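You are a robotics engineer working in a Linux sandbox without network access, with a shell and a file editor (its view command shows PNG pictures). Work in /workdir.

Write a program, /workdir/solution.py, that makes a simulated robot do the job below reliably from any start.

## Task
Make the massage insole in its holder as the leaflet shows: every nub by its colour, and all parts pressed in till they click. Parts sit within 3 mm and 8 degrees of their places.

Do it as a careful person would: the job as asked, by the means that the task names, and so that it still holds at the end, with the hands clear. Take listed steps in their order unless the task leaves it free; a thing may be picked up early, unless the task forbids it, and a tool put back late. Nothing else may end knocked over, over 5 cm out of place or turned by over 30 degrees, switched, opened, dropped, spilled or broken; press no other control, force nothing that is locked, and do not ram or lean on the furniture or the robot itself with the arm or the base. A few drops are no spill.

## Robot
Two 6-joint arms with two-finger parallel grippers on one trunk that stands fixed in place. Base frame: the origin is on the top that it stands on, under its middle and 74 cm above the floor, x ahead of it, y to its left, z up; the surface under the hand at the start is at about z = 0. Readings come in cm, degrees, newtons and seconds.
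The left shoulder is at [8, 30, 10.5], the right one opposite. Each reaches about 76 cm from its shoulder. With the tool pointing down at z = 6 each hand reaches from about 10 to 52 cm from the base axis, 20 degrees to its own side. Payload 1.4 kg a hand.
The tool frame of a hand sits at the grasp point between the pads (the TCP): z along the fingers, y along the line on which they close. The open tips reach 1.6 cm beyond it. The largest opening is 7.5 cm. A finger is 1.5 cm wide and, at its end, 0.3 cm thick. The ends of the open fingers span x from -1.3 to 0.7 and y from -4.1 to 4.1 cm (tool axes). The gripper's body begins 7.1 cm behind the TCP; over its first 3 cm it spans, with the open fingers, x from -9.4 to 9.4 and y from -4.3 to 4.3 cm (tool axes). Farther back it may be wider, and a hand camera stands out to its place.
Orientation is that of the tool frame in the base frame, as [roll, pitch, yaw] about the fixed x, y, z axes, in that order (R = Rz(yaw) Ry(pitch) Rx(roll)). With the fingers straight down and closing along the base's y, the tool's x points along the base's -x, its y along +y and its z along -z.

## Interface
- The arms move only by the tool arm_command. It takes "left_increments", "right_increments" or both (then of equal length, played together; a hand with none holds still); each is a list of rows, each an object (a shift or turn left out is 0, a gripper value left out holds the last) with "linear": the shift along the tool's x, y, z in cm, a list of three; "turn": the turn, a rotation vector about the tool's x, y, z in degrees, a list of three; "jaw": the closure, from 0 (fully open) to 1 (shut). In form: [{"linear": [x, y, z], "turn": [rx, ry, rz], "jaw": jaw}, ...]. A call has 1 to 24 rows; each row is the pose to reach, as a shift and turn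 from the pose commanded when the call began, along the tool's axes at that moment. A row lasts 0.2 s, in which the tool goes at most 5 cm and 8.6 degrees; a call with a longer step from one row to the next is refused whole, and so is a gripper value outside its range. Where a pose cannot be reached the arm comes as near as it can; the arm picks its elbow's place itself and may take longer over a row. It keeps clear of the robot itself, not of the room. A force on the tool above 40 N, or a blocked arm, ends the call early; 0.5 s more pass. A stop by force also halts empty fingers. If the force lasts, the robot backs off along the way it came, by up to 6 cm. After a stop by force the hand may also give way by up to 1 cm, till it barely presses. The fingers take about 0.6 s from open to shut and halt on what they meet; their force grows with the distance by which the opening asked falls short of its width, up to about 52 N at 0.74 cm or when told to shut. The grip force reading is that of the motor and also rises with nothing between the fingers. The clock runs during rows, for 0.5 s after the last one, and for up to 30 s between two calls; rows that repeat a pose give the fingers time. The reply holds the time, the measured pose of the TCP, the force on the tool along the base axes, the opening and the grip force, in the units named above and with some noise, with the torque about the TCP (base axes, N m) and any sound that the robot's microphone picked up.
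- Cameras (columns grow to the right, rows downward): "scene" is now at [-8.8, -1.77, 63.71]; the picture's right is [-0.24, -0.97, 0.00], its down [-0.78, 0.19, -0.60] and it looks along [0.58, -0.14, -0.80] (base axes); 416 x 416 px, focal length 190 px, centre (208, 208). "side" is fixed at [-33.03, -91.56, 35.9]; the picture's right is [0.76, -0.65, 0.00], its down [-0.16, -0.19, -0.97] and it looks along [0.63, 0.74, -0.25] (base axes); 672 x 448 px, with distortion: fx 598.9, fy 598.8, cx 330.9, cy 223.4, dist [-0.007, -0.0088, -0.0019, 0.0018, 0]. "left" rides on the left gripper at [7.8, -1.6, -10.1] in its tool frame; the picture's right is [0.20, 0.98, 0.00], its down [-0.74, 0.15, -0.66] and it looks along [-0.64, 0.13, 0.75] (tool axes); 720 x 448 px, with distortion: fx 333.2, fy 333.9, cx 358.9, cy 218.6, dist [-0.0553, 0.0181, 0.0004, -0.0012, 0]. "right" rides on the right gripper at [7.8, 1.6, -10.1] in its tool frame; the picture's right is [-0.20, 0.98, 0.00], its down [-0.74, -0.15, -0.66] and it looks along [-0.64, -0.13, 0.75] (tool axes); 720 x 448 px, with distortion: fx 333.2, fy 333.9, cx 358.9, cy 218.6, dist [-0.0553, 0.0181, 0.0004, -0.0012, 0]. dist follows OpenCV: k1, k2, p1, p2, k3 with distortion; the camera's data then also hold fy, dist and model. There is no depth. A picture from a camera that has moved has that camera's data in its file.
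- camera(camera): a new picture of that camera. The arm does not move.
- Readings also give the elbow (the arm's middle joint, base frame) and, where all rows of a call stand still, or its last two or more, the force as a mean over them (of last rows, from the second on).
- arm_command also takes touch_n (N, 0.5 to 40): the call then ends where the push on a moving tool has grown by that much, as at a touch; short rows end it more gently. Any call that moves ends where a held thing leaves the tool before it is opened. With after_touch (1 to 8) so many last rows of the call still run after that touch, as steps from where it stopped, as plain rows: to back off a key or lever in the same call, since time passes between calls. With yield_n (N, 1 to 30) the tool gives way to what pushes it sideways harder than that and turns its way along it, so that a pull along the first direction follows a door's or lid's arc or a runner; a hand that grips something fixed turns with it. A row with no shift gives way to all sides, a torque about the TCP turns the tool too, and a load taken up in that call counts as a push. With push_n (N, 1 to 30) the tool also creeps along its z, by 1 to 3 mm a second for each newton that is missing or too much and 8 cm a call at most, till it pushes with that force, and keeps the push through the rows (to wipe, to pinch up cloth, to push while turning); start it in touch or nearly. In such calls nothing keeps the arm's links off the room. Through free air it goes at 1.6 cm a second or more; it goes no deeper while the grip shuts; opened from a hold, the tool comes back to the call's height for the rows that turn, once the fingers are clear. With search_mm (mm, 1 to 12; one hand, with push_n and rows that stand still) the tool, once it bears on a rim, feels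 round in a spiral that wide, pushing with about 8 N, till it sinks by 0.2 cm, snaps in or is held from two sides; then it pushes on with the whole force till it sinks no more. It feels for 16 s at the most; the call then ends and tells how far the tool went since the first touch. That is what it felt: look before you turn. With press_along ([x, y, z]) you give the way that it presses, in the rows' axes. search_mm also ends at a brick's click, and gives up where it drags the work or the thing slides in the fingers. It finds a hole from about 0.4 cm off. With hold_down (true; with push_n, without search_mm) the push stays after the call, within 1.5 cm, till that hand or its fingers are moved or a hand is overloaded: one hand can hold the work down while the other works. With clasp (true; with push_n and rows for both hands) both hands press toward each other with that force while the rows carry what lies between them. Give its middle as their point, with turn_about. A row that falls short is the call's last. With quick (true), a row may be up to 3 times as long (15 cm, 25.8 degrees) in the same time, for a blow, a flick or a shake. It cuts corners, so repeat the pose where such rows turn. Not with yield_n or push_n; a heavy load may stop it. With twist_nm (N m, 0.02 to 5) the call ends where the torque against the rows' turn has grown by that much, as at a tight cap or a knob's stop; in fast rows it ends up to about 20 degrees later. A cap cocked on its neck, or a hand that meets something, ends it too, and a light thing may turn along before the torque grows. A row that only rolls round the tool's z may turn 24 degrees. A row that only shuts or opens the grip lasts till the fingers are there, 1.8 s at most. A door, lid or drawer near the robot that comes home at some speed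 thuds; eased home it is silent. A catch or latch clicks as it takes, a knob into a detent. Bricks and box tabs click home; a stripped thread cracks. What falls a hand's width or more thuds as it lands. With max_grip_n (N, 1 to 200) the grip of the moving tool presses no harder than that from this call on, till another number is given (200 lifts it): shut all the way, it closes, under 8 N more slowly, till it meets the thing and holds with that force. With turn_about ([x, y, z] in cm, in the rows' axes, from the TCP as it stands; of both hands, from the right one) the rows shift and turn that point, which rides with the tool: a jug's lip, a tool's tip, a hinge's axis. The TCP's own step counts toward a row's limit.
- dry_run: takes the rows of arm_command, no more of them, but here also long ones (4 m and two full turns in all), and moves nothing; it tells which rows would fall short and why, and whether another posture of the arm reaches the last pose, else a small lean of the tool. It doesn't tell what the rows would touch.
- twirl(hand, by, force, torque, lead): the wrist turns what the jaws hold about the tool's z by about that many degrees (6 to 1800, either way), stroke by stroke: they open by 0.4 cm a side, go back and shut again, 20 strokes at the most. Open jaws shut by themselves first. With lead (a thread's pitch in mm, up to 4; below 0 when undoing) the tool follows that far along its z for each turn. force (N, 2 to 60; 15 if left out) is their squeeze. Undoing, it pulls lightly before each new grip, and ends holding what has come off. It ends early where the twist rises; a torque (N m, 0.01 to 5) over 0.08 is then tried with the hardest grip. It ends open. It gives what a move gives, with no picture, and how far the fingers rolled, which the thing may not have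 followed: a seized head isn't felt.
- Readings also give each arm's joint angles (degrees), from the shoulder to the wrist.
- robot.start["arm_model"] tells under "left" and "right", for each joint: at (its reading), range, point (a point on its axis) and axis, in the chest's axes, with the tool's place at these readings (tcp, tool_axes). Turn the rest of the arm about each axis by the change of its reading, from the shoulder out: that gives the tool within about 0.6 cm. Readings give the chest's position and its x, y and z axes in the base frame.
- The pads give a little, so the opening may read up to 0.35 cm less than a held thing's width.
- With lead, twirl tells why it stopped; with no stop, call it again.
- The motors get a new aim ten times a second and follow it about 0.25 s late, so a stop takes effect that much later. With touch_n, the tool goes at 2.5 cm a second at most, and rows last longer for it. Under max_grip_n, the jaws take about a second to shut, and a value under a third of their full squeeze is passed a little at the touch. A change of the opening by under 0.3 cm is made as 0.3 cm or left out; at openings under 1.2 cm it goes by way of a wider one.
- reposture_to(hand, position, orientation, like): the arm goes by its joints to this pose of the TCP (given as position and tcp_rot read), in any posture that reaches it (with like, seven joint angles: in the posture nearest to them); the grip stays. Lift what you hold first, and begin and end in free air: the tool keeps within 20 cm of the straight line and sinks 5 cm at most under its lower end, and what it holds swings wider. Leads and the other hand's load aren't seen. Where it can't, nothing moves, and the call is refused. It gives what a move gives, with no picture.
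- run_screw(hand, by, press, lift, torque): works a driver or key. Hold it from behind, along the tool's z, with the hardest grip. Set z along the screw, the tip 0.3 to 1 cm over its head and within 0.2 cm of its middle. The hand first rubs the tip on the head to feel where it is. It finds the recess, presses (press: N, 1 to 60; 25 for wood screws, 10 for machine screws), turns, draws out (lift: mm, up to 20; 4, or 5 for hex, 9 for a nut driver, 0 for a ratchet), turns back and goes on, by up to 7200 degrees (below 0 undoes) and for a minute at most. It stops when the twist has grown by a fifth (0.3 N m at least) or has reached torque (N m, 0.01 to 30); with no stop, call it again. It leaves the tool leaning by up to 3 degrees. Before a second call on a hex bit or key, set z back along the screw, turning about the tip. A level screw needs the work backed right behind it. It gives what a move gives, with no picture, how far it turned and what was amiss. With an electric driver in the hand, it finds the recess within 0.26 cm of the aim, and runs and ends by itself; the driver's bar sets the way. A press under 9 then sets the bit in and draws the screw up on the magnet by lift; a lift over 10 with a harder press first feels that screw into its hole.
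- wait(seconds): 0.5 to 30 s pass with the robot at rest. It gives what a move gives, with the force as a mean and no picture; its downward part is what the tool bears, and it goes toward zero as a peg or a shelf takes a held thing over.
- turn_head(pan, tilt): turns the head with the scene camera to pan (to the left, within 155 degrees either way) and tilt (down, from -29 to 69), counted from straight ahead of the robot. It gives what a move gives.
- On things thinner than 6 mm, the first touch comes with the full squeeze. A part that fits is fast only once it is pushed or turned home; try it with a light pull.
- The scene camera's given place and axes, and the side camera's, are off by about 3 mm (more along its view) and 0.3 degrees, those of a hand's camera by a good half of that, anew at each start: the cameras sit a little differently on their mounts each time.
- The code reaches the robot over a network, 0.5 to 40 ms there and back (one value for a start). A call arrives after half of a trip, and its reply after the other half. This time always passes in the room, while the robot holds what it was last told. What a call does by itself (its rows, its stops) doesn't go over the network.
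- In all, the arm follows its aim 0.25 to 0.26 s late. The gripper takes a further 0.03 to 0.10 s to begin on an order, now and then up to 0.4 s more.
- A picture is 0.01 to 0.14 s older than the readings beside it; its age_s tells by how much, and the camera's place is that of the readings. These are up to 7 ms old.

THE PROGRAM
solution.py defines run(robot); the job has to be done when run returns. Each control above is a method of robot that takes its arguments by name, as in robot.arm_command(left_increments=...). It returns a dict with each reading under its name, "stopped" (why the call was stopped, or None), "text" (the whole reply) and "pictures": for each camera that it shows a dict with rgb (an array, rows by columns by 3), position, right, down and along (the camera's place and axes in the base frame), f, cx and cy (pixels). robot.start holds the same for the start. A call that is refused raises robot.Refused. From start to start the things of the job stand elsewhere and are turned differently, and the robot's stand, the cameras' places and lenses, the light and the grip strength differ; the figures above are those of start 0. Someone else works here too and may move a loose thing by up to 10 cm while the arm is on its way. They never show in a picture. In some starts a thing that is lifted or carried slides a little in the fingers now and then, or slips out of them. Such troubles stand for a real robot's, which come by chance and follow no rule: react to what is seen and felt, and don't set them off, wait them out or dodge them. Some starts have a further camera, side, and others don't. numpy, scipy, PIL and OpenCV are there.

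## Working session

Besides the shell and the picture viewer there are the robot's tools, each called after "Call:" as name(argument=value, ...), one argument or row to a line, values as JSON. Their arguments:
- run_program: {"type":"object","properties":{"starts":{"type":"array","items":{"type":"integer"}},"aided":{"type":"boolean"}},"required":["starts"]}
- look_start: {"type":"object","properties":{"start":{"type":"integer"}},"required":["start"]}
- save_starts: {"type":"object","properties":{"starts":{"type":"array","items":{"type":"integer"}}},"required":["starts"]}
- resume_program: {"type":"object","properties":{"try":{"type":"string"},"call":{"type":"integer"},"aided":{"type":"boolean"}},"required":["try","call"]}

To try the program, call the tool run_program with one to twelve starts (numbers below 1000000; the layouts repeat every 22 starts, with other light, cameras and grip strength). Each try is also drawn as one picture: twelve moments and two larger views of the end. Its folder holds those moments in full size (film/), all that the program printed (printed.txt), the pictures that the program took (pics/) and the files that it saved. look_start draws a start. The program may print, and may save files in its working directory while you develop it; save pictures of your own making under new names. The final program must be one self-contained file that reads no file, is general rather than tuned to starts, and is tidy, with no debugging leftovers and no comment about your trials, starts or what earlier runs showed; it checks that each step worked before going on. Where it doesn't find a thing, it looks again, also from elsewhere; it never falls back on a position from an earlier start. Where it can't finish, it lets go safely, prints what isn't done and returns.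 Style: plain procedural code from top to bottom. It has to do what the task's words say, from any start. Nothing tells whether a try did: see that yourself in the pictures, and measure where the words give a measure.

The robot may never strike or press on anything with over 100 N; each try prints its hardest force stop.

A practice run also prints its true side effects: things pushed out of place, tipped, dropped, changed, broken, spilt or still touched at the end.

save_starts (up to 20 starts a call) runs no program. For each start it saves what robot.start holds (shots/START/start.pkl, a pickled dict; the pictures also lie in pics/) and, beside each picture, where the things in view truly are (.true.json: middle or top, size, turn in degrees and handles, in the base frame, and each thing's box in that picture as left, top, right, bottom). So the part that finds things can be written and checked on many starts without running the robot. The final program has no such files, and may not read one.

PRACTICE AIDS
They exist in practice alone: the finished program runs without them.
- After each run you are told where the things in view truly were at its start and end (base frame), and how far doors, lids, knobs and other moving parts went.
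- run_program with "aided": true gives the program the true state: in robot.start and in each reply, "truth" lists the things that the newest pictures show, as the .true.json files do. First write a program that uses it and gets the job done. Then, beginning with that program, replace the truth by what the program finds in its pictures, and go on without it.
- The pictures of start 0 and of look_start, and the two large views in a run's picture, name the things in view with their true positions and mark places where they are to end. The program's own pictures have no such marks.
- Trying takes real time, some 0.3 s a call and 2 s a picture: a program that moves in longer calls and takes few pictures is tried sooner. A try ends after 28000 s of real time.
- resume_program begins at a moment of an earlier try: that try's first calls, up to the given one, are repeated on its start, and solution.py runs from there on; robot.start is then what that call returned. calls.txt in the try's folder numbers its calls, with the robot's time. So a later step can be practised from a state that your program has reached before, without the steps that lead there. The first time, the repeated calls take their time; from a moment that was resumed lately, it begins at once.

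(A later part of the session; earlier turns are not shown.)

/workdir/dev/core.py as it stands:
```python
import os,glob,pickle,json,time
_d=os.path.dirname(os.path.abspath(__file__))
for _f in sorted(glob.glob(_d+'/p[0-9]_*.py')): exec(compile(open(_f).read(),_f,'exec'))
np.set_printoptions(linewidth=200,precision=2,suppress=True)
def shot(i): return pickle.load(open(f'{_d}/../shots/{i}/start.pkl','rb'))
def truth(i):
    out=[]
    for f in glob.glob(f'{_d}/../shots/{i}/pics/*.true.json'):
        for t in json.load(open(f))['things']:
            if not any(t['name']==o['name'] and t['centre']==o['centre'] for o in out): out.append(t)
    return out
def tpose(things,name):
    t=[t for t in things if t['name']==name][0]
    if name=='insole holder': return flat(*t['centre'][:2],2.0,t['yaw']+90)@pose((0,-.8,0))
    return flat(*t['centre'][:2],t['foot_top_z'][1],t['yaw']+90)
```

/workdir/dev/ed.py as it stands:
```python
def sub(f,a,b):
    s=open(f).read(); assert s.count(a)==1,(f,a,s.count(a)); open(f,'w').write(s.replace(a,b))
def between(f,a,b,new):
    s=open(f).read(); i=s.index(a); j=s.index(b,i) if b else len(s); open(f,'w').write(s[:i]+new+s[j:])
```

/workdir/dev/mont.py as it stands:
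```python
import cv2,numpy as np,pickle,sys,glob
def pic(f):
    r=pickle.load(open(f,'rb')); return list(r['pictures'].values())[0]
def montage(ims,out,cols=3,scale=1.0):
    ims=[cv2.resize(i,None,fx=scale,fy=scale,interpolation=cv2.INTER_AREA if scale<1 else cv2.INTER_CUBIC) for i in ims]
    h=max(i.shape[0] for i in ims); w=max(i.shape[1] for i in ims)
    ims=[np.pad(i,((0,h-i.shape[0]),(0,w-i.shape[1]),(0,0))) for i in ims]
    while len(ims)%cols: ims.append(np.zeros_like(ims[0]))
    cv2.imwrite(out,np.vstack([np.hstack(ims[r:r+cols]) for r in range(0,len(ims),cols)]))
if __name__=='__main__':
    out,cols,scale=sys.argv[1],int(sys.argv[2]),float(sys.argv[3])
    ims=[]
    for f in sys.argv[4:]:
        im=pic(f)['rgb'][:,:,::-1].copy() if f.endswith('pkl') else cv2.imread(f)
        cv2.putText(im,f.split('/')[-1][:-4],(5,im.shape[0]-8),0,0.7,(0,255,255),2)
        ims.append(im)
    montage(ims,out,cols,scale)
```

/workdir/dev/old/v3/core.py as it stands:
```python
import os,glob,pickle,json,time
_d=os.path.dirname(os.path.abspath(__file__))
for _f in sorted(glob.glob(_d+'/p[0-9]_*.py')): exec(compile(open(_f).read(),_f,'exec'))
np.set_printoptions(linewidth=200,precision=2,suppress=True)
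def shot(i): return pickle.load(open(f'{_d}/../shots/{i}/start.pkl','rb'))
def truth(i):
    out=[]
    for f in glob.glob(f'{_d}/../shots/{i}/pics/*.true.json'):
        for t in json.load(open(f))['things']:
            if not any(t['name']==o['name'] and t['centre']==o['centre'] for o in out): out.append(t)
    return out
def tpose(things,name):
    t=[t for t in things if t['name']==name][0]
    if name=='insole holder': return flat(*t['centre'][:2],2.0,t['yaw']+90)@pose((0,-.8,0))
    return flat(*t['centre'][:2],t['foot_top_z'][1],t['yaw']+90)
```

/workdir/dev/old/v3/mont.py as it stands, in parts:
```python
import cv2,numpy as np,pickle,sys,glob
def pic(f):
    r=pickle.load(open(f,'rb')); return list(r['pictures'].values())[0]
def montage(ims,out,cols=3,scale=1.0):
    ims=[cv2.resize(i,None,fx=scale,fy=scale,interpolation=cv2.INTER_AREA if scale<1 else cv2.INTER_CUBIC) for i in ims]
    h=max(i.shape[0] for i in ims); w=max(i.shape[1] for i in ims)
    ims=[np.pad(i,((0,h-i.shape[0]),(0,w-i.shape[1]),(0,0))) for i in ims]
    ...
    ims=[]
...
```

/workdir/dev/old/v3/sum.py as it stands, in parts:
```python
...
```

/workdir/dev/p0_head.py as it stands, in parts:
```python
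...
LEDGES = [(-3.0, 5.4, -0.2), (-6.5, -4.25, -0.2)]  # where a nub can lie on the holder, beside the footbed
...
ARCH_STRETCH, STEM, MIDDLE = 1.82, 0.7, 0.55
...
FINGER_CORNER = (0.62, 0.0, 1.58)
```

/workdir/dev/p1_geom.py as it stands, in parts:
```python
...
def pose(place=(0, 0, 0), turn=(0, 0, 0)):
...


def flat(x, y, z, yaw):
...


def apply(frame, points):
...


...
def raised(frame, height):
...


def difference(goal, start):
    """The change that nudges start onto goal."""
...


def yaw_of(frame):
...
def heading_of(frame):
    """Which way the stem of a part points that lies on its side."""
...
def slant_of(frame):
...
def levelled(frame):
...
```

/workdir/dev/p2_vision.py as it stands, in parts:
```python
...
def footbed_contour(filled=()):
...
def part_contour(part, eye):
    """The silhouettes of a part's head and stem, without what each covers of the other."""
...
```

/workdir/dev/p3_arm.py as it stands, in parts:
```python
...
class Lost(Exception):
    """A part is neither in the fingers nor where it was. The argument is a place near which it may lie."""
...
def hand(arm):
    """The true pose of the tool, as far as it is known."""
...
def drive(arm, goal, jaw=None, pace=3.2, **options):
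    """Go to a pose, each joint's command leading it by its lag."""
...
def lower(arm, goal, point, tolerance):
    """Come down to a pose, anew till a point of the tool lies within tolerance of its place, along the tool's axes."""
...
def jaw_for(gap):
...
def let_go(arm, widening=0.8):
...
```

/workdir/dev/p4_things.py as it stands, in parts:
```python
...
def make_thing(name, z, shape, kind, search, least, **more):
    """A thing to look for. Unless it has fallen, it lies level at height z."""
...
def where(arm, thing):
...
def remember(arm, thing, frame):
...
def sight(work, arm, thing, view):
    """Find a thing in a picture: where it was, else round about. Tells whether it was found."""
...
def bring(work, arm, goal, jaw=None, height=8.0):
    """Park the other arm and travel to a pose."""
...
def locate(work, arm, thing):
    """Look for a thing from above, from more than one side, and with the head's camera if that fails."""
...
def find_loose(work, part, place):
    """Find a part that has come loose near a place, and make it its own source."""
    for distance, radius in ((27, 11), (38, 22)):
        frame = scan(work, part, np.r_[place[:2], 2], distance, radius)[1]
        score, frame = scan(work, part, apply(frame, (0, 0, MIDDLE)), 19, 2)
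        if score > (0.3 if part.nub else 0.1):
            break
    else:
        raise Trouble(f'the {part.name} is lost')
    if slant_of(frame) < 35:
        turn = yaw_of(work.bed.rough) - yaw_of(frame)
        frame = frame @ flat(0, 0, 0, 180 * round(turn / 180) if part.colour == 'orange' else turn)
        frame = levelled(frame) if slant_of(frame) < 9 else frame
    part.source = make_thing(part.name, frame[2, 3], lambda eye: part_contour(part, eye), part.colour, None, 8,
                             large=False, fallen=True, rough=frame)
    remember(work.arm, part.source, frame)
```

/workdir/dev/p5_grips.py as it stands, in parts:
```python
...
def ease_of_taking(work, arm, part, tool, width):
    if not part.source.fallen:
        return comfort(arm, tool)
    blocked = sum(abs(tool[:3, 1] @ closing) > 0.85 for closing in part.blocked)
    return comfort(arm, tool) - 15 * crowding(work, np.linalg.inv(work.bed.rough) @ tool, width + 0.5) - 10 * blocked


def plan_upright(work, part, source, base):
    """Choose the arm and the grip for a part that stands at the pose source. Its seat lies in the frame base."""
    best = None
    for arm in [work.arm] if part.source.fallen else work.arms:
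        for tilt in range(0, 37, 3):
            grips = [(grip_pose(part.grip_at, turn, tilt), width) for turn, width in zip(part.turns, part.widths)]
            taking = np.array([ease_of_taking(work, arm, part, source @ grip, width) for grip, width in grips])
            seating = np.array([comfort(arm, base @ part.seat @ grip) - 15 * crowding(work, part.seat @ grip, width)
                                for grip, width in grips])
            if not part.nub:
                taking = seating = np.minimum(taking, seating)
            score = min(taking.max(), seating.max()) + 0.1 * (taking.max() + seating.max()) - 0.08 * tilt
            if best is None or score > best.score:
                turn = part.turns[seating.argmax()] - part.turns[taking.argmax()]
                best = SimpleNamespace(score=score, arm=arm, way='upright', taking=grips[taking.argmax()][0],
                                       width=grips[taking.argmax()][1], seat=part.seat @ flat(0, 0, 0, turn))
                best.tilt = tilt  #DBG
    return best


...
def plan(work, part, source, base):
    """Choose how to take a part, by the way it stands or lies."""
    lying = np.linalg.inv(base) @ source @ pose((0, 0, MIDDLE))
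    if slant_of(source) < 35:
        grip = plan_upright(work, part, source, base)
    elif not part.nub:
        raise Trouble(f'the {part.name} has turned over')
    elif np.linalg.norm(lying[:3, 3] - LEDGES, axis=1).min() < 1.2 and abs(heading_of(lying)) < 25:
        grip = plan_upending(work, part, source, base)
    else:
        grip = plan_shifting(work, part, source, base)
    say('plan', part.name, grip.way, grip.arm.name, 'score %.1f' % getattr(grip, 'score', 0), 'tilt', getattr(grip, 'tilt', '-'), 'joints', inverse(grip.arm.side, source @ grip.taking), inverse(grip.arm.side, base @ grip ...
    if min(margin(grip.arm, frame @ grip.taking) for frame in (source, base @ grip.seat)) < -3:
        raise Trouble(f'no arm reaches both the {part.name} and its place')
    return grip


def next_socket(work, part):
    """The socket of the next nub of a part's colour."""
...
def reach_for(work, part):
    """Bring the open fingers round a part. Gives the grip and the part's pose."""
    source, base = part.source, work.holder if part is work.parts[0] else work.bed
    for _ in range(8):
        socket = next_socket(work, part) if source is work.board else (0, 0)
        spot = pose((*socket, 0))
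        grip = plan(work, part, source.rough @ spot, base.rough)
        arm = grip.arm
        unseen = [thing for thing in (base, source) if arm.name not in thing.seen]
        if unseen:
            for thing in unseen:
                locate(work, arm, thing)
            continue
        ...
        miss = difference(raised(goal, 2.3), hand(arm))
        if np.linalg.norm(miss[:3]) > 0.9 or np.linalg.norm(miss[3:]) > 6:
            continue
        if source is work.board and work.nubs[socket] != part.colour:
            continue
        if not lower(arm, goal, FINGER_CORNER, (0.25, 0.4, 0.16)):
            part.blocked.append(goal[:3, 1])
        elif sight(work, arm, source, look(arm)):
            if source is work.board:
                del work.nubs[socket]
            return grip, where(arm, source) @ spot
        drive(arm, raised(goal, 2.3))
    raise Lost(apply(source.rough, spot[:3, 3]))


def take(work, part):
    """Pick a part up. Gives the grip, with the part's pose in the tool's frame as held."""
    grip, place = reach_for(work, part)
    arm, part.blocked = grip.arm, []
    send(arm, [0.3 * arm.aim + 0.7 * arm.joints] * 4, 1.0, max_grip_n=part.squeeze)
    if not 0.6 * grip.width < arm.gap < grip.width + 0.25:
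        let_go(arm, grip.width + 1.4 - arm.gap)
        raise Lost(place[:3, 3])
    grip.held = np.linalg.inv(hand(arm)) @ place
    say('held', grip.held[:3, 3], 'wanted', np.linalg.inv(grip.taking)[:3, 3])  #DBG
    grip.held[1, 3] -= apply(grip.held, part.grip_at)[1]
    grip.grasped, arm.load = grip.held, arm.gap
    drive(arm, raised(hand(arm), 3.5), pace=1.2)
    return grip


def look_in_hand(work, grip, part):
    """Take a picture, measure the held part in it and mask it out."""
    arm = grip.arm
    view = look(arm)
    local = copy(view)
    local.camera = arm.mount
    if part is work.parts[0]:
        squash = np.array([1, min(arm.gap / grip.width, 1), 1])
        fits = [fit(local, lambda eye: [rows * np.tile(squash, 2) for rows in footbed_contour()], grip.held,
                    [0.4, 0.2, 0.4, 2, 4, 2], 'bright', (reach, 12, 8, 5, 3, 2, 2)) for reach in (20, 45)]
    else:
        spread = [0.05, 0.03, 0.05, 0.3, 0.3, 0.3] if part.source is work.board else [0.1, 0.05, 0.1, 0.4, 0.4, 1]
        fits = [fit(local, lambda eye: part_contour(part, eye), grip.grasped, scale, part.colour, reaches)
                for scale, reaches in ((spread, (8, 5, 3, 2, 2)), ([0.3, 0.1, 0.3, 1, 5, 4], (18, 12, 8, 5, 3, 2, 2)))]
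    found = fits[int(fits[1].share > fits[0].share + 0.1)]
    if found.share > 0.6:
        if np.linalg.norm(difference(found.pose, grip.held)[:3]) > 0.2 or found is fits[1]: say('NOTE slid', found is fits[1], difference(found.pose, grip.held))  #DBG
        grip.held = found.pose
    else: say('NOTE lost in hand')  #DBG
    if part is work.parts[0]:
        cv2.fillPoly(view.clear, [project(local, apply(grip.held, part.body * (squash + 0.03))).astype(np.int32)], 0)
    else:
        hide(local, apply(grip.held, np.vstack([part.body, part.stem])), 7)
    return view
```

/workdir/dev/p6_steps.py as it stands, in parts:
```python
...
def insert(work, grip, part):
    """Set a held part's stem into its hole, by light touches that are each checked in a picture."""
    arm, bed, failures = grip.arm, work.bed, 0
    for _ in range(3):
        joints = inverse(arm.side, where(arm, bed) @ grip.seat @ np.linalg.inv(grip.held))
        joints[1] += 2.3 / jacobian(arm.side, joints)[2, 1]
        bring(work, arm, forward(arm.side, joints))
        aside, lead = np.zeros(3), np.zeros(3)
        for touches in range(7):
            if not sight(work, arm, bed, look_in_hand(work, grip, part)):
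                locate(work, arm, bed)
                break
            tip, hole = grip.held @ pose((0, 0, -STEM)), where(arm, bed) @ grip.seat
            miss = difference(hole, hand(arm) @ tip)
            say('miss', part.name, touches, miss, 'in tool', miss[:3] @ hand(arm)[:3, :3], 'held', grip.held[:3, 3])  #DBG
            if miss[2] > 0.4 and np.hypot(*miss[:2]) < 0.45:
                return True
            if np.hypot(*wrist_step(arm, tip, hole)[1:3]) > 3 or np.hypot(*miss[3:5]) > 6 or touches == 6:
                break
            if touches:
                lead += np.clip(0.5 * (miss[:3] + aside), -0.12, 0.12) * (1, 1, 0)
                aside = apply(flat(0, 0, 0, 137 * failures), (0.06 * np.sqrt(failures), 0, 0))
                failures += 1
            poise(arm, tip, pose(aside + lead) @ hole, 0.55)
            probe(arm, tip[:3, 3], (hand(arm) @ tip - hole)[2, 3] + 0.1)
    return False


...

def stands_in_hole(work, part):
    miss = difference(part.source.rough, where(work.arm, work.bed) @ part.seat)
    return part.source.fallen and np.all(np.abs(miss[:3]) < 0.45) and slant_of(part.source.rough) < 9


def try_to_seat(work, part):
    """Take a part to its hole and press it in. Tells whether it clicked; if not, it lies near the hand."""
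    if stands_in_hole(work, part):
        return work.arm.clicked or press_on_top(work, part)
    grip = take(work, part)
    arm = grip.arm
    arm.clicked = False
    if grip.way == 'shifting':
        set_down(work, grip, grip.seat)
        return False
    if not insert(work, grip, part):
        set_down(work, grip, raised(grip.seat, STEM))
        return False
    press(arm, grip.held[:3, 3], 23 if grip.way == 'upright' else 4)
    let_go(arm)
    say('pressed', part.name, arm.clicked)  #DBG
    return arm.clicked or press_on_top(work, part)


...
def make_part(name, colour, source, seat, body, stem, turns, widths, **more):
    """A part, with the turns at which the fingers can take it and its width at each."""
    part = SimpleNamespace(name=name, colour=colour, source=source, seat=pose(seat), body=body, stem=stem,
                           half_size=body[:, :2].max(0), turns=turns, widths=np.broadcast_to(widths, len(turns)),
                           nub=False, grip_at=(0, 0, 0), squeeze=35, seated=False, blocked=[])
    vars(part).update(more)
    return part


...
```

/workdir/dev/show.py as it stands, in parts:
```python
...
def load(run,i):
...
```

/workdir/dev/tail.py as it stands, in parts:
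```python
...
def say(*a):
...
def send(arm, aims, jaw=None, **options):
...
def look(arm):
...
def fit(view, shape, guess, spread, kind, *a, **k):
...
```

View /workdir/tmp/b.png

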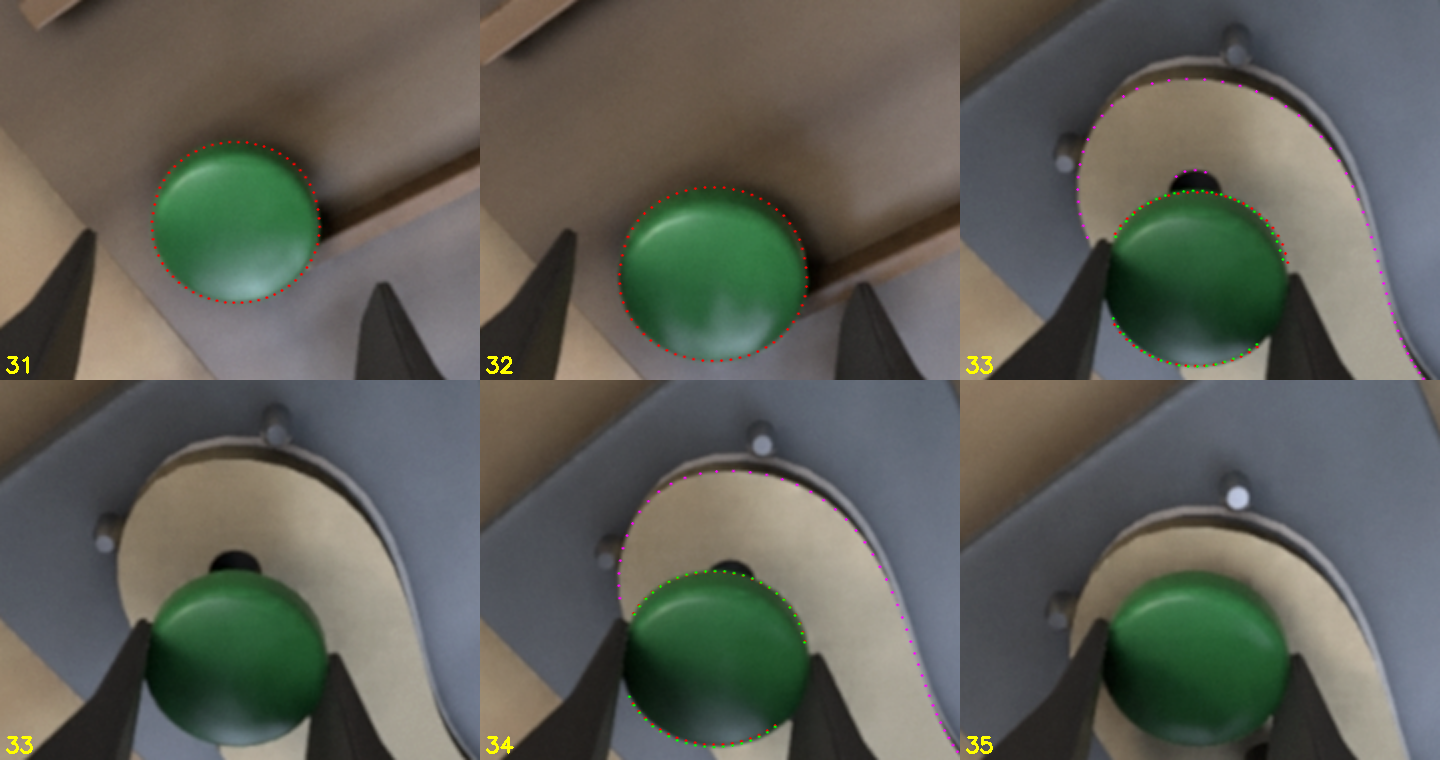

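```bash
cd /workdir/dev; python3 - <<'E'
from ed import *
between('p4_things.py',"    if slant_of(frame) < 35:\n        turn","@@@@" if False else "    remember(work.arm, part.source, frame)\n",'''    local = np.linalg.inv(where(work.arm, work.bed)) @ frame
    middle, part.loose = apply(local, (0, 0, MIDDLE)), True
    if np.linalg.norm(middle - LEDGES, axis=1).min() < 1.2 and slant_of(local) > 75 and abs(heading_of(local)) < 25:
        part.source = work.bed
        part.spot = flat(*middle[:2], LEDGES[0][2], heading_of(local)) @ pose((MIDDLE, 0, 0), (0, -90, 0))
        return
    if slant_of(frame) < 35:
        frame = frame @ flat(0, 0, 0, -180 * round(yaw_of(local) / 180) if part.colour == 'orange' else -yaw_of(local))
        frame = levelled(frame) if slant_of(frame) < 9 else frame
    part.source = make_thing(part.name, frame[2, 3], lambda eye: part_contour(part, eye), part.colour, None, 8,
                             large=False, fallen=True, rough=frame)
    part.spot = np.eye(4)
''')
sub('p4_things.py','"""Find a part that has come loose near a place, and make it its own source."""','"""Find a part that has come loose near a place. A nub that lies ready on a ledge is placed by the footbed."""')
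sub('p5_grips.py',"    if not part.source.fallen:\n        return comfort","    if not part.loose:\n        return comfort")
sub('p5_grips.py',"[work.arm] if part.source.fallen else","[work.arm] if part.loose or part.source.fallen else")
sub('p5_grips.py',"    lying = np.linalg.inv(base) @ source @ pose((0, 0, MIDDLE))\n","")
sub('p5_grips.py',"    elif np.linalg.norm(lying[:3, 3] - LEDGES, axis=1).min() < 1.2 and abs(heading_of(lying)) < 25:","    elif part.source is work.bed:")
between('p5_grips.py',"        socket = next_socket(work, part) if","def look_in_hand",'''        if source is work.board:
            socket = next_socket(work, part)
            part.spot = pose((*socket, 0))
        grip = plan(work, part, source.rough @ part.spot, base.rough)
        arm = grip.arm
        unseen = [thing for thing in (base, source) if arm.name not in thing.seen]
        if unseen:
            locate(work, arm, unseen[0])
            continue
        opening = grip.width + (1.4 if part.nub else 2.0)
        bring(work, arm, raised(where(arm, source) @ part.spot @ grip.taking, 2.3), jaw_for(opening))
        if not sight(work, arm, source, look(arm)):
            if not source.search:
                break
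            source.seen = {}
            continue
        goal = where(arm, source) @ part.spot @ grip.taking
        miss = difference(raised(goal, 2.3), hand(arm))
        if np.linalg.norm(miss[:3]) > 0.9 or np.linalg.norm(miss[3:]) > 6:
            continue
        if source is work.board and work.nubs[socket] != part.colour:
            continue
        if not lower(arm, goal, FINGER_CORNER, (0.25, 0.4, 0.16)):
            part.blocked.append(goal[:3, 1])
        elif part.loose or sight(work, arm, source, look(arm)):
            if source is work.board:
                del work.nubs[socket]
            return grip
        drive(arm, raised(goal, 2.3))
    raise Lost(apply(source.rough, part.spot[:3, 3]))


def take(work, part):
    """Pick a part up. Gives the grip, with the part's pose in the tool's frame as held."""
    grip = reach_for(work, part)
    arm, part.blocked = grip.arm, []
    place, relaxed = where(arm, part.source) @ part.spot, 0.3 * arm.aim + 0.7 * arm.joints
    for _ in range(3):
        if send(arm, [relaxed] * 4, 1.0, max_grip_n=part.squeeze)[arm.name + '_finger_force'] > 0.75 * part.squeeze:
            break
    if not 0.6 * grip.width < arm.gap < grip.width + 0.25:
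        let_go(arm, grip.width + 1.4 - arm.gap)
        raise Lost(place[:3, 3])
    grip.held = np.linalg.inv(hand(arm)) @ place
    say('held', grip.held[:3, 3], 'wanted', np.linalg.inv(grip.taking)[:3, 3])  #DBG
    grip.held[1, 3] -= apply(grip.held, part.grip_at)[1]
    grip.grasped, arm.load = grip.held, arm.gap
    drive(arm, raised(hand(arm), 3.5), pace=1.2)
    return grip


''')
sub('p5_grips.py','''Bring the open fingers round a part. Gives the grip and the part's pose."""''','''Bring the open fingers round a part. Gives the grip."""''')
sub('p5_grips.py',"    for _ in range(8):\n        if source is","    for _ in range(10):\n        if source is")
sub('p5_grips.py',"[0.3, 0.1, 0.3, 1, 5, 4]","[0.15, 0.08, 0.15, 0.5, 1, 4]")
sub('p5_grips.py',"fits[0].share + 0.1)]","fits[0].share + 0.2)]")
sub('p6_steps.py',"nub=False, grip_at=(0, 0, 0), squeeze=35, seated=False, blocked=[])","nub=False, grip_at=(0, 0, 0), squeeze=35, spot=np.eye(4), loose=False, seated=False,\n                           blocked=[])")
sub('p6_steps.py',"or np.hypot(*miss[3:5]) > 6 or touches == 6","or touches == 6")
between('p6_steps.py',"def stands_in_hole","def try_to_seat",'''def stands_in_hole(work, part):
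    frame = part.source.rough @ part.spot
    miss = difference(frame, where(work.arm, work.bed) @ part.seat)
    return np.all(np.abs(miss[:3]) < 0.45) and slant_of(frame) < 9


''')
sub('p6_steps.py',"    if stands_in_hole(work, part):","    if part.loose and stands_in_hole(work, part):")
E
tail -22 p4_things.py; ./build.sh tail.py ex10.py; cat > d4.py <<'E'
from show import *
run='/workdir/runs/021_start0'
bed=flat(31.2,-19.28,2.81,2.6)
for i in (36,37,57):
    v=load(run,i); f=fit(v,lambda e:footbed_contour(),bed,[.5,.5,.5,1,1,1],'bright',(16,8,5,3,2,2)); print(i,f.count,f.share,difference(f.pose,bed),np.sqrt(np.diag(f.covariance)))
E
python3 d4.py
```

```text
def find_loose(work, part, place):
    """Find a part that has come loose near a place. A nub that lies ready on a ledge is placed by the footbed."""
    for distance, radius in ((27, 11), (38, 22)):
        frame = scan(work, part, np.r_[place[:2], 2], distance, radius)[1]
        score, frame = scan(work, part, apply(frame, (0, 0, MIDDLE)), 19, 2)
        if score > (0.3 if part.nub else 0.1):
            break
    else:
        raise Trouble(f'the {part.name} is lost')
    local = np.linalg.inv(where(work.arm, work.bed)) @ frame
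    middle, part.loose = apply(local, (0, 0, MIDDLE)), True
    if np.linalg.norm(middle - LEDGES, axis=1).min() < 1.2 and slant_of(local) > 75 and abs(heading_of(local)) < 25:
        part.source = work.bed
        part.spot = flat(*middle[:2], LEDGES[0][2], heading_of(local)) @ pose((MIDDLE, 0, 0), (0, -90, 0))
        return
    if slant_of(frame) < 35:
        frame = frame @ flat(0, 0, 0, -180 * round(yaw_of(local) / 180) if part.colour == 'orange' else -yaw_of(local))
        frame = levelled(frame) if slant_of(frame) < 9 else frame
    part.source = make_thing(part.name, frame[2, 3], lambda eye: part_contour(part, eye), part.colour, None, 8,
                             large=False, fallen=True, rough=frame)
    part.spot = np.eye(4)
    remember(work.arm, part.source, frame)
1397 ../solution.py
36 230 0.8745247148288974 [-0.28  0.45  0.27  2.09  0.06 -0.46] [0.01 0.01 0.   0.06 0.03 0.05]
37 168 0.7533632286995515 [-0.32  0.29  0.23  2.2   0.15 -0.64] [0.02 0.01 0.   0.05 0.02 0.11]
57 227 0.8730769230769231 [-0.13  0.18  0.35  1.5   0.05 -0.45] [0.01 0.01 0.   0.06 0.03 0.05]
```

Call:
run_program(
  starts=[0,3],
)

```text
start 0: the program ran to its end; ended at 654 s after 422 calls; force stops 1, the hardest at 40 N; side effects: none; picture: runs/022_start0/film.png
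truly, at the start (base frame, cm): insole holder middle [31.5, -19.1, 1.5], turned -87.0 degrees; moulded footbed middle [30.6, 7.5, 2.1], turned -93.0 degrees; heel cushion middle [24.3, 20.7, 1.9], turned -93.0 degrees; arch support middle [36.3, 20.0, 2.1], turned -93.0 degrees; black massage nub middle [26.2, -33.5, 2.1], turned -89.0 degrees; yellow massage nub middle [38.2, -33.4, 2.1], turned -89.0 degrees; blue massage nub middle [20.2, -33.6, 2.1], turned -89.0 degrees; black massage nub middle [32.3, -39.4, 2.1], turned -89.0 degrees; yellow massage nub middle [26.3, -39.5, 2.1], turned -89.0 degrees; yellow massage nub middle [20.3, -39.6, 2.1], turned -89.0 degrees; blue massage nub middle [32.3, -45.4, 2.1], turned -89.0 degrees; blue massage nub middle [26.3, -45.5, 2.1], turned -89.0 degrees; black massage nub middle [20.3, -45.6, 2.1], turned -89.0 degrees; black massage nub middle [32.2, -33.4, 2.1], turned -89.0 degrees; footbed board middle [30.9, 13.3, 0.9], turned -93.0 degrees; work t-shirt middle [30.2, 48.2, 4.8], its own corners (two of the hem, then the upper outer ends) [[31.1, 38.8, 0.8], [28.3, 49.2, 0.6], [43.1, 40.1, 1.6], [24.3, 41.3, 0.5]], the middle of its top edge [33.5, 59.2, 0.8], 12% lying open
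truly, at the end (base frame, cm): insole holder middle [31.5, -19.1, 1.5], turned -87.0 degrees; moulded footbed middle [31.6, -20.0, 2.4], turned -87.0 degrees; heel cushion middle [21.7, -19.6, 2.9], turned -90.0 degrees; arch support middle [34.1, 7.8, 1.9], turned -140.0 degrees; black massage nub middle [26.2, -33.5, 2.1], turned -89.0 degrees; yellow massage nub middle [38.2, -33.4, 2.1], turned -89.0 degrees; blue massage nub middle [20.2, -33.6, 2.1], turned -89.0 degrees; black massage nub middle [32.3, -39.4, 2.1], turned -89.0 degrees; yellow massage nub middle [26.3, -39.5, 2.1], turned -89.0 degrees; yellow massage nub middle [20.3, -39.6, 2.1], turned -89.0 degrees; blue massage nub middle [32.3, -45.4, 2.1], turned -89.0 degrees; blue massage nub middle [26.3, -45.5, 2.1], turned -89.0 degrees; black massage nub middle [25.2, -19.6, 3.1], turned -121.0 degrees; black massage nub middle [32.2, -33.4, 2.1], turned -89.0 degrees; footbed board middle [30.9, 13.2, 0.9], turned -93.0 degrees; work t-shirt middle [30.2, 48.2, 4.8], its own corners (two of the hem, then the upper outer ends) [[31.1, 38.8, 0.8], [28.3, 49.2, 0.6], [43.1, 40.1, 1.6], [24.3, 41.3, 0.5]], the middle of its top edge [33.5, 59.2, 0.8], 12% lying open
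Stopped: the arch support does not click in. Not done: arch support, black nub, black nub, black nub, blue nub, blue nub, blue nub, yellow nub, yellow nub, yellow nub

start 3: the program ran to its end; ended at 405 s after 281 calls; force stops 0; side effects: none; picture: runs/022_start3/film.png
truly, at the start (base frame, cm): insole holder middle [30.6, 5.7, 1.5], turned -91.0 degrees; moulded footbed middle [31.9, 25.9, 2.1], turned -92.0 degrees; heel cushion middle [25.3, 38.9, 1.9], turned -92.0 degrees; arch support middle [37.3, 38.5, 2.1], turned -92.0 degrees; black massage nub middle [27.7, -13.5, 2.1], turned -91.0 degrees; yellow massage nub middle [39.7, -13.7, 2.1], turned -91.0 degrees; blue massage nub middle [21.7, -13.4, 2.1], turned -91.0 degrees; black massage nub middle [33.5, -19.6, 2.1], turned -91.0 degrees; yellow massage nub middle [27.5, -19.5, 2.1], turned -91.0 degrees; yellow massage nub middle [21.5, -19.4, 2.1], turned -91.0 degrees; blue massage nub middle [33.4, -25.6, 2.1], turned -91.0 degrees; blue massage nub middle [27.4, -25.5, 2.1], turned -91.0 degrees; black massage nub middle [21.4, -25.4, 2.1], turned -91.0 degrees; black massage nub middle [33.7, -13.6, 2.1], turned -91.0 degrees; footbed board middle [32.1, 31.7, 0.9], turned -92.0 degrees; nub board middle [30.5, -21.1, 0.9], turned -91.0 degrees
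truly, at the end (base frame, cm): insole holder middle [30.6, 5.7, 1.5], turned -91.0 degrees; moulded footbed middle [30.6, 4.9, 2.4], turned -90.0 degrees; heel cushion middle [20.8, 6.0, 2.9], turned -91.0 degrees; arch support middle [28.2, 5.0, 3.1], turned -91.0 degrees; black massage nub middle [23.9, -1.6, 0.6], turned -61.0 degrees; yellow massage nub middle [39.7, -13.7, 2.1], turned -91.0 degrees; blue massage nub middle [21.7, -13.4, 2.1], turned -91.0 degrees; black massage nub middle [32.5, 4.7, 3.1], turned -43.0 degrees; yellow massage nub middle [27.5, -19.5, 2.1], turned -91.0 degrees; yellow massage nub middle [21.5, -19.4, 2.1], turned -91.0 degrees; blue massage nub middle [33.4, -25.6, 2.1], turned -91.0 degrees; blue massage nub middle [27.4, -25.5, 2.1], turned -91.0 degrees; black massage nub middle [24.3, 5.7, 3.1], turned -16.0 degrees; black massage nub middle [33.7, -13.6, 2.1], turned -91.0 degrees; footbed board middle [32.0, 31.7, 0.9], turned -92.0 degrees; nub board middle [30.5, -21.1, 0.9], turned -91.0 degrees
Stopped: the black nub is lost. Not done: black nub, black nub, blue nub, blue nub, blue nub, yellow nub, yellow nub, yellow nub
```

```bash
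cd /workdir/dev; python3 sum.py 022 | sed 's/<lost at [^>]*>/<L>/g; s/<staged /</g'
```

```text
022_start0 t=654 looks 130 ppp<slid False [-0.15  0.    0.28 -1.75  1.96 -0.25]>b.b..<slid False [-0.09 -0.17  0.12  2.35  1.5   2.88]>b.b.b.b...[0.07 0.42 0.33] | blac:pp<hover><L>SSp<lost in hand>0..1-<STOP>T-T-SSsSSsSSu0..1-<heard: snap  | stops so far: 1,>T+ | heel:pp<transit><L>SSp0.1<heard: snap  | stops so far: 1,>+ | arch:ppp<transit><L>SSp<L>SSp<L>SSp<L>SSp<L>SSp<L>SSp<L>SSp<L>SSp<L>SS<stopped the arch support does not click in><STOP>
022_start3 t=405 looks 74 pppb[0.12 0.21 0.18] | blac:ppp<hover><L>SST+ | heel:pp<transit><L>SSp0...1..2..3....4+ | arch:pp<hover><L>SST+ | blac:p<hover><L>SST+ | blac:pp<transit><L>SSs<L>SSSS<stopped the black nub is lost><STOP>
```

```bash
cd /workdir/dev; f=../runs/022_start0/log.txt; awk '/INSTALL/{n++} n==1' $f | grep -vE "^  learn|bright" | cut -c1-250 | sed -n '/^scan/,$p' | sed -n 8,42p; echo ....; awk '/INSTALL/{n++} n==3' $f | grep -vE "^  learn|bright" | cut -c1-200 | sed -n '/^scan/,$p' | sed -n 8,26p;  echo ....; tail -60 ../runs/022_start3/log.txt | grep -vE "^  learn|bright" | cut -c1-220 | head -32
```

```text
  fit 21 any n 144 share 0.84 at [ 27.49 -38.81   1.32] yaw 4.9 slant 1.2 moved [ 0.4  -0.33 -0.38  0.19  0.52  1.29] sd [0.01 0.02 0.03 0.11 0.08 0.06]
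scan black nub [0.44 0.41 0.08 0.24 0.41 0.41 0.13 0.08 0.06 0.04] [ 25.4  -17.79   4.  ] slant 14 heading -75
plan black nub upright right score 14.0 tilt 0 joints [ 42.62   8.84 114.6   63.08 102.3   -4.79] [ 31.64   1.3  121.66  57.04  90.    -4.45]
  send t=95.6 right 6 0.65  at [ 25.43 -17.41   7.4 ] slack [ 0.42 -0.95  0.82 -0.52  0.54 -0.47] F [1.3, 1.6, -0.2] gap 2.57 0.1  
LOOK 22 right
  fit 22 black n 35 share 0.70 at [ 25.29 -17.66   3.22] yaw 3.6 slant 14.1 moved [-0.14  0.26 -0.24 -0.13 -0.14  0.11] sd [0.05 0.02 0.1  0.49 0.49 1.  ]
  send t=97.3 right 5 None  at [ 25.24 -17.14   4.93] slack [ 0.36  0.31  0.69 -0.46  0.63  0.34] F [-0.1, -0.2, 0.6] gap 2.57 0.0  
  send t=98.6 right 4 1.0 {'max_grip_n': 35} at [ 25.19 -17.2    4.84] slack [ 0.07 -0.    0.02 -0.07  0.08  0.06] F [-0.3, 0.0, 0.7] gap 1.21 29.7  
held [ 0.06 -0.04  1.68] wanted [ 0.1  -0.    1.82]
  send t=100.0 right 4 None  at [ 25.18 -17.29   8.31] slack [ 0.19 -0.57 -0.63  0.34  0.05  0.18] F [-0.2, -0.2, -1.0] gap 1.21 30.0  
  send t=101.7 right 6 None  at [ 25.16 -18.28   6.75] slack [-0.32 -0.84  0.76 -0.56 -0.41  0.39] F [2.1, 1.3, 0.4] gap 1.19 30.1  
LOOK 23 right
  fit 23 black n 13 share 0.59 at [ 0.1  -0.03  1.76] yaw -135.1 slant 179.7 moved [ 0.04 -0.03  0.08  0.   -0.03  0.  ] sd [0.05 0.02 0.06 0.4  0.4  1.  ]
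  fit 23 black n 12 share 0.60 at [ 0.06 -0.04  1.81] yaw -135.0 slant 179.6 moved [ 0.01 -0.04  0.12  0.01 -0.14  0.06] sd [0.06 0.02 0.08 0.5  0.98 4.  ]
NOTE lost in hand
miss black nub 0 [-0.44 -0.4  -1.37 -2.7   5.36 -0.58] in tool [ 0.72 -0.09  1.31] held [0.06 0.   1.68]
  send t=104.0 right 8 None  at [ 24.85 -18.7    5.81] slack [-0.12  0.24 -0.06  0.3   0.29  0.55] F [-0.3, -0.3, 0.7] gap 1.19 29.6  
poise short [ 1.36 -0.27  0.09  0.38] height 0.49
  send t=105.7 right 6 None  at [ 24.98 -18.68   5.79] slack [ 0.02  0.24 -0.08  0.45  0.46  0.65] F [0.4, 0.6, 0.1] gap 1.17 29.5  
poise short [ 1.33  0.03 -0.11  0.19] height 0.48
  send t=107.7 right 7 None  at [ 24.9  -18.66   4.83] slack [-0.07  0.55  0.65 -0.32  0.01 -0.06] F [0.4, 0.6, 2.6] gap 1.17 29.2  
LOOK 24 right
  fit 24 black n 14 share 0.70 at [ 0.09 -0.03  1.77] yaw -135.1 slant 179.7 moved [ 0.03 -0.03  0.08 -0.01 -0.04  0.  ] sd [0.05 0.02 0.06 0.4  0.4  1.  ]
  fit 24 black n 14 share 0.70 at [ 0.06 -0.04  1.81] yaw -135.1 slant 179.6 moved [ 0.   -0.04  0.13 -0.   -0.17 -0.01] sd [0.06 0.02 0.08 0.5  0.98 4.  ]
miss black nub 1 [-0.04 -0.03  0.51  0.08  1.5  -0.09] in tool [ 0.04 -0.01 -0.51] held [ 0.09 -0.03  1.77]
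  send t=110.5 right 8 None  at [ 24.94 -18.58   4.56] slack [-0.09  3.03  2.93 -4.63 -0.28 -0.04] F [0.5, 0.4, 20.2] gap 1.1 30.9  
  send t=111.6 right 3 None  at [ 24.94 -18.63   4.73] slack [ 0.02  0.28  0.14 -0.32 -0.09  0.12] F [1.2, -0.4, 1.8] gap 1.1 30.3  
  send t=112.5 right 1 0.75  at [ 24.97 -18.6    4.72] slack [-0.    0.28  0.13 -0.21 -0.09  0.1 ] F [0.2, 0.4, 0.8] gap 1.9 0.0  
  send t=114.1 right 5 None  at [ 24.98 -18.68   7.67] slack [ 0.15 -0.59 -0.63  0.44 -0.09  0.25] F [0.3, -0.5, -2.7] gap 1.9 0.0  
pressed black nub False
  send t=114.8 right 1 1.0  at [ 24.87 -18.8    7.82] slack [-0.18  0.42 -0.55  0.39 -0.31 -0.34] F [-2.4, -0.6, -0.9] gap 0.0 7.6  
LOOK 25 right
  send t=116.3 right 4 None  at [ 24.96 -18.96   5.96] slack [-0.12  0.38  0.4  -0.18  0.25 -0.38] F [0.0, 0.3, 1.2] gap 0.0 7.4  
  send t=118.2 right 7 None  at [ 25.   -18.85   5.55] slack [-0.14  1.49  0.74 -0.87  0.06  0.06] F [-0.4, -1.1, 6.6] gap 0.0 7.6  
  send t=120.4 right 8 None  at [ 25.18 -19.08   5.42] slack [ 0.05  2.88  2.97 -5.64 -1.01  0.01] F [0.7, -1.1, 16.0] gap 0.0 7.5  
....
LOOK 73 left
  send t=388.8 left 9 0.0  at [34.31  7.9   8.69] slack [-0.25 -0.98  0.22 -0.22 -0.39  0.54] F [2.1, -1.9, 0.3] gap 7.5 0.1  stops so far: 1, the hardest at 40 N
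LOOK 74 left
scan arch support [0.16 0.   0.   0.   0.  ] [33.21  8.75  2.14] slant 3 heading -166
plan arch support upright left score 10.6 tilt 27 joints [  31.73   23.57   96.53   69.07   64.49 -110.55] [ 63.72  50.77  50.73  53.19  80.28 -19.65]
  send t=395.3 left 21 0.09  at [33.24  9.17  5.73] slack [-0.34  0.63  0.08  0.36 -0.56 -0.57] F [1.3, -0.5, 1.2] gap 6.8 0.3  stops so far: 1, the hardest at 40 N
LOOK 75 left
  fit 75 orange n 26 share 0.43 at [33.02  8.58  1.59] yaw -49.3 slant 0.4 moved [-0.16 -0.16  0.    0.35  0.18  0.86] sd [0.07 0.06 0.08 0.45 0.45 0.75]
NOTE lost at [33.19  8.74  1.59]
  send t=396.4 left 2 None  at [33.31  9.23 10.83] slack [-0.16 -0.66 -0.74  0.63 -0.5  -0.37] F [-0.2, -0.1, -1.6] gap 6.8 0.2  stops so far: 1, the hardest at 40 N
  send t=402.9 left 27 0.0  at [29.38  8.03 16.19] slack [ 0.39  0.81 -1.09  0.74  0.55  0.52] F [-2.2, 3.3, -1.8] gap 7.5 0.1  stops so far: 1, the hardest at 40 N
LOOK 76 left
  send t=406.7 left 16 0.0  at [31.63 12.39 15.98] slack [-0.23 -0.73  0.43  0.24 -0.34 -0.33] F [1.0, -2.1, 0.9] gap 7.5 0.0  stops so far: 1, the hardest at 40 N
LOOK 77 left
  send t=409.1 left 9 0.0  at [29.82 10.48 15.88] slack [ 0.23 -0.63  0.11  0.06  0.42  0.22] F [3.8, -1.8, 2.7] gap 7.5 0.0  stops so far: 1, the hardest at 40 N
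LOOK 78 left
scan arch support [0.21 0.2  0.   0.   0.  ] [33.37  8.79  2.13] slant 6 heading 129
  send t=412.9 left 9 None  at [35.19  8.91 10.69] slack [-0.18 -1.05  0.66 -0.63 -0.42  0.41] F [6.4, -5.4, 2.1] gap 7.5 0.1  stops so far: 1, the hardest at 40 N
  send t=413.7 left 1 0.0  at [35.04  8.87  9.34] slack [ 0.18  1.11 -0.95  0.4   0.37  0.29] F [-6.6, 3.3, -3.3] gap 7.5 0.0  stops so far: 1, the hardest at 40 N
....
scan black nub [0.27 0.27 0.02 0.24 0.08 0.26 0.   0.31 0.01 0.02] [ 34.02 -19.49   0.96] slant 81 heading -66
plan black nub shifting left score -6.8 tilt - joints [60.6  73.77 13.76 82.5  89.15 -4.85] [ 39.59   7.3  116.18  48.79  96.37  39.25]
  send t=334.4 left 4 None  at [ 33.86 -19.27   7.45] slack [ 0.3  -0.59 -0.69  0.07 -0.24 -0.39] F [5.3, -8.0, 1.8] gap 7.5 0.2  
  send t=336.2 left 5 0.65  at [ 33.83 -19.19   4.11] slack [ 0.13  0.35 -2.17  0.77  0.08 -0.12] F [-3.2, 6.3, -1.9] gap 2.7 0.1  
LOOK 62 left
  fit 62 black n 30 share 0.50 at [ 34.38 -20.12   0.95] yaw 118.9 slant 80.7 moved [ 0.14 -0.14  0.08  0.01  0.01 -0.13] sd [0.05 0.08 0.07 0.5  0.5  0.97]
NOTE lost at [ 34.24 -19.98   0.87]
  send t=337.6 left 4 None  at [ 33.84 -19.14  10.74] slack [ 0.19 -0.57  1.44 -0.88  0.18 -0.11] F [2.5, -2.5, 1.3] gap 2.7 0.0  
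  send t=340.2 left 10 0.0  at [ 25.61 -17.36  13.03] slack [ 0.6   0.44 -0.52  1.17  0.83  2.12] F [-0.1, 3.9, -1.2] gap 7.47 0.0  
LOOK 63 left
  send t=344.0 left 16 0.0  at [ 35.7  -10.99  13.26] slack [-0.15 -1.82  4.1  -2.11 -0.01  1.02] F [-6.4, 5.9, -3.5] gap 7.47 0.1  
LOOK 64 left
  send t=347.2 left 9 0.0  at [ 29.61 -12.99  13.58] slack [ 0.25  0.13 -0.48  0.25  0.38  0.29] F [-4.2, 6.5, -3.4] gap 7.47 0.1  
LOOK 65 left
  fit 65 any n 267 share 0.89 at [ 27.93 -19.23   1.93] yaw -0.5 slant 0.2 moved [ 0.17  0.04  0.03  0.01 -0.13  0.09] sd [0.01 0.01 0.01 0.05 0.05 0.04]
scan black nub [0.36 0.35 0.06 0.19 0.29 0.   0.35 0.29 0.   0.  ] [ 34.06 -19.42   1.12] slant 29 heading -56
  send t=353.1 left 9 None  at [ 31.31 -18.42  11.07] slack [ 0.3   0.15  0.68 -0.05  0.63  0.5 ] F [-0.8, 4.3, -0.8] gap 7.47 0.1  
  send t=353.9 left 1 0.0  at [ 31.26 -18.2    7.56] slack [ 0.24 -1.24  0.02 -0.34  0.43  0.28] F [0.5, -1.7, -1.2] gap 7.47 0.1  
LOOK 66 left
  send t=354.9 left 2 None  at [ 31.3  -18.15  10.36] slack [ 0.3  -1.47  0.8  -0.67  0.32  0.04] F [4.1, -9.6, 1.9] gap 7.47 0.0  
  send t=358.6 left 16 None  at [ 34.58 -16.41  10.87] slack [-0.26  1.94 -3.27  1.72 -0.36 -0.48] F [-3.3, 4.5, -1.2] gap 7.47 0.0  
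  send t=360.1 left 1 0.0  at [ 34.75 -16.49   8.02] slack [-0.24 -0.33  0.9  -0.53  0.27 -0.31] F [4.8, -6.8, 1.9] gap 7.47 0.0  
LOOK 67 left
  send t=360.9 left 1 None  at [ 34.73 -16.39  10.51] slack [-0.27 -1.54  1.37 -1.23 -0.55 -0.2 ] F [2.2, -2.9, 0.5] gap 7.47 0.3  
  send t=363.3 left 9 None  at [ 33.05 -17.4   11.48] slack [ 0.31  1.59 -1.43  1.4   0.4   0.59] F [-2.5, 5.6, -1.9] gap 7.47 0.0  
  send t=364.0 left 1 0.0  at [ 32.89 -17.28   8.42] slack [ 0.26  1.18 -0.62  0.29  0.1   0.33] F [-1.1, 2.7, 0.0] gap 7.47 0.1  
LOOK 68 left
  fit 68 any n 254 share 0.94 at [ 27.77 -19.28   1.85] yaw -0.6 slant 0.1 moved [-0.15 -0.07 -0.04 -0.05  0.08 -0.1 ] sd [0.   0.   0.01 0.04 0.04 0.03]
scan black nub [0.26 0.26 0.2  0.25 0.01 0.09 0.07 0.26 0.13 0.13] [ 33.95 -19.38   1.12] slant 79 heading 5
  send t=367.7 left 1 None  at [ 32.91 -17.38  11.31] slack [ 0.2  -0.39  1.02 -0.25  0.02  0.31] F [-3.9, 7.0, -2.5] gap 7.47 0.1  
  send t=370.0 left 9 0.0  at [ 15.44 -14.48  17.82] slack [ 0.36 -0.1  -0.75  0.5   0.59  0.33] F [0.7, -0.4, -0.6] gap 7.47 0.1  
LOOK 69 left
```

```bash
cd /workdir/dev; grep -E "^(plan|scan|held|NOTE|INSTALL)" ../runs/022_start3/log.txt | cut -c1-200 | tail -16; grep -B3 -A1 "staged transit" ../runs/022_start3/log.txt | tail -5 | cut -c1-200; python3 show.py 022_start0 4 2 270,40,450,200 19n 20n 21n 22 23 24n 73n 75; cp ../tmp/a.png ../tmp/b.png;  python3 show.py 022_start3 3 0.7 - 56n 57n 58n 59n 60n 61n
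```

```text
scan black nub [0.58 0.48 0.59 0.45 0.58 0.49 0.   0.   0.   0.13] [34.49  4.77  3.44] slant 2 heading 89
INSTALL black nub
plan black nub upright left score 12.8 tilt 15 joints [61.86 50.87 50.91 63.23 90.54  2.01] [36.01 30.62 82.7  51.82 88.   -7.47]
plan black nub upright left score 13.0 tilt 0 joints [ 57.84  50.14  53.21  76.65  90.   101.85] [36.79 48.21 54.4  77.39 90.   -6.96]
held [0.39 0.13 1.79] wanted [ 0.1  -0.    1.82]
NOTE staged transit
NOTE lost at [32.16 -7.99  8.42]
scan black nub [0.36 0.35 0.26 0.26 0.03 0.03 0.27 0.34 0.   0.  ] [ 33.94 -19.3    0.88] slant 27 heading -43
scan black nub [0.27 0.27 0.02 0.24 0.08 0.26 0.   0.31 0.01 0.02] [ 34.02 -19.49   0.96] slant 81 heading -66
plan black nub shifting left score -6.8 tilt - joints [60.6  73.77 13.76 82.5  89.15 -4.85] [ 39.59   7.3  116.18  48.79  96.37  39.25]
NOTE lost at [ 34.24 -19.98   0.87]
scan black nub [0.36 0.35 0.06 0.19 0.29 0.   0.35 0.29 0.   0.  ] [ 34.06 -19.42   1.12] slant 29 heading -56
scan black nub [0.26 0.26 0.2  0.25 0.01 0.09 0.07 0.26 0.13 0.13] [ 33.95 -19.38   1.12] slant 79 heading 5
scan black nub [0.23 0.28 0.24 0.3  0.39 0.36 0.23 0.25 0.08 0.09] [ 34.08 -19.19   0.96] slant 29 heading -61
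scan black nub [0.26 0.25 0.02 0.22 0.09 0.25 0.03 0.22 0.   0.11] [ 33.89 -19.47   1.07] slant 18 heading -58
NOTE stopped the black nub is lost
held [0.39 0.13 1.79] wanted [ 0.1  -0.    1.82]
  send t=299.3 left 4 None  at [ 27.91 -12.96   7.15] slack [ 0.03  1.25 -1.61  1.17 -0.06  0.06] F [-4.4, 8.3, -3.1] gap 1.12 35.8  
  send t=300.1 left 1 None  at [ 27.89 -12.93   8.05] slack [ 0.02  0.95 -1.08  0.73 -0.08  0.04] F [-1.9, 3.4, -1.6] gap 1.12 36.1  
NOTE staged transit
NOTE lost at [32.16 -7.99  8.42]
```

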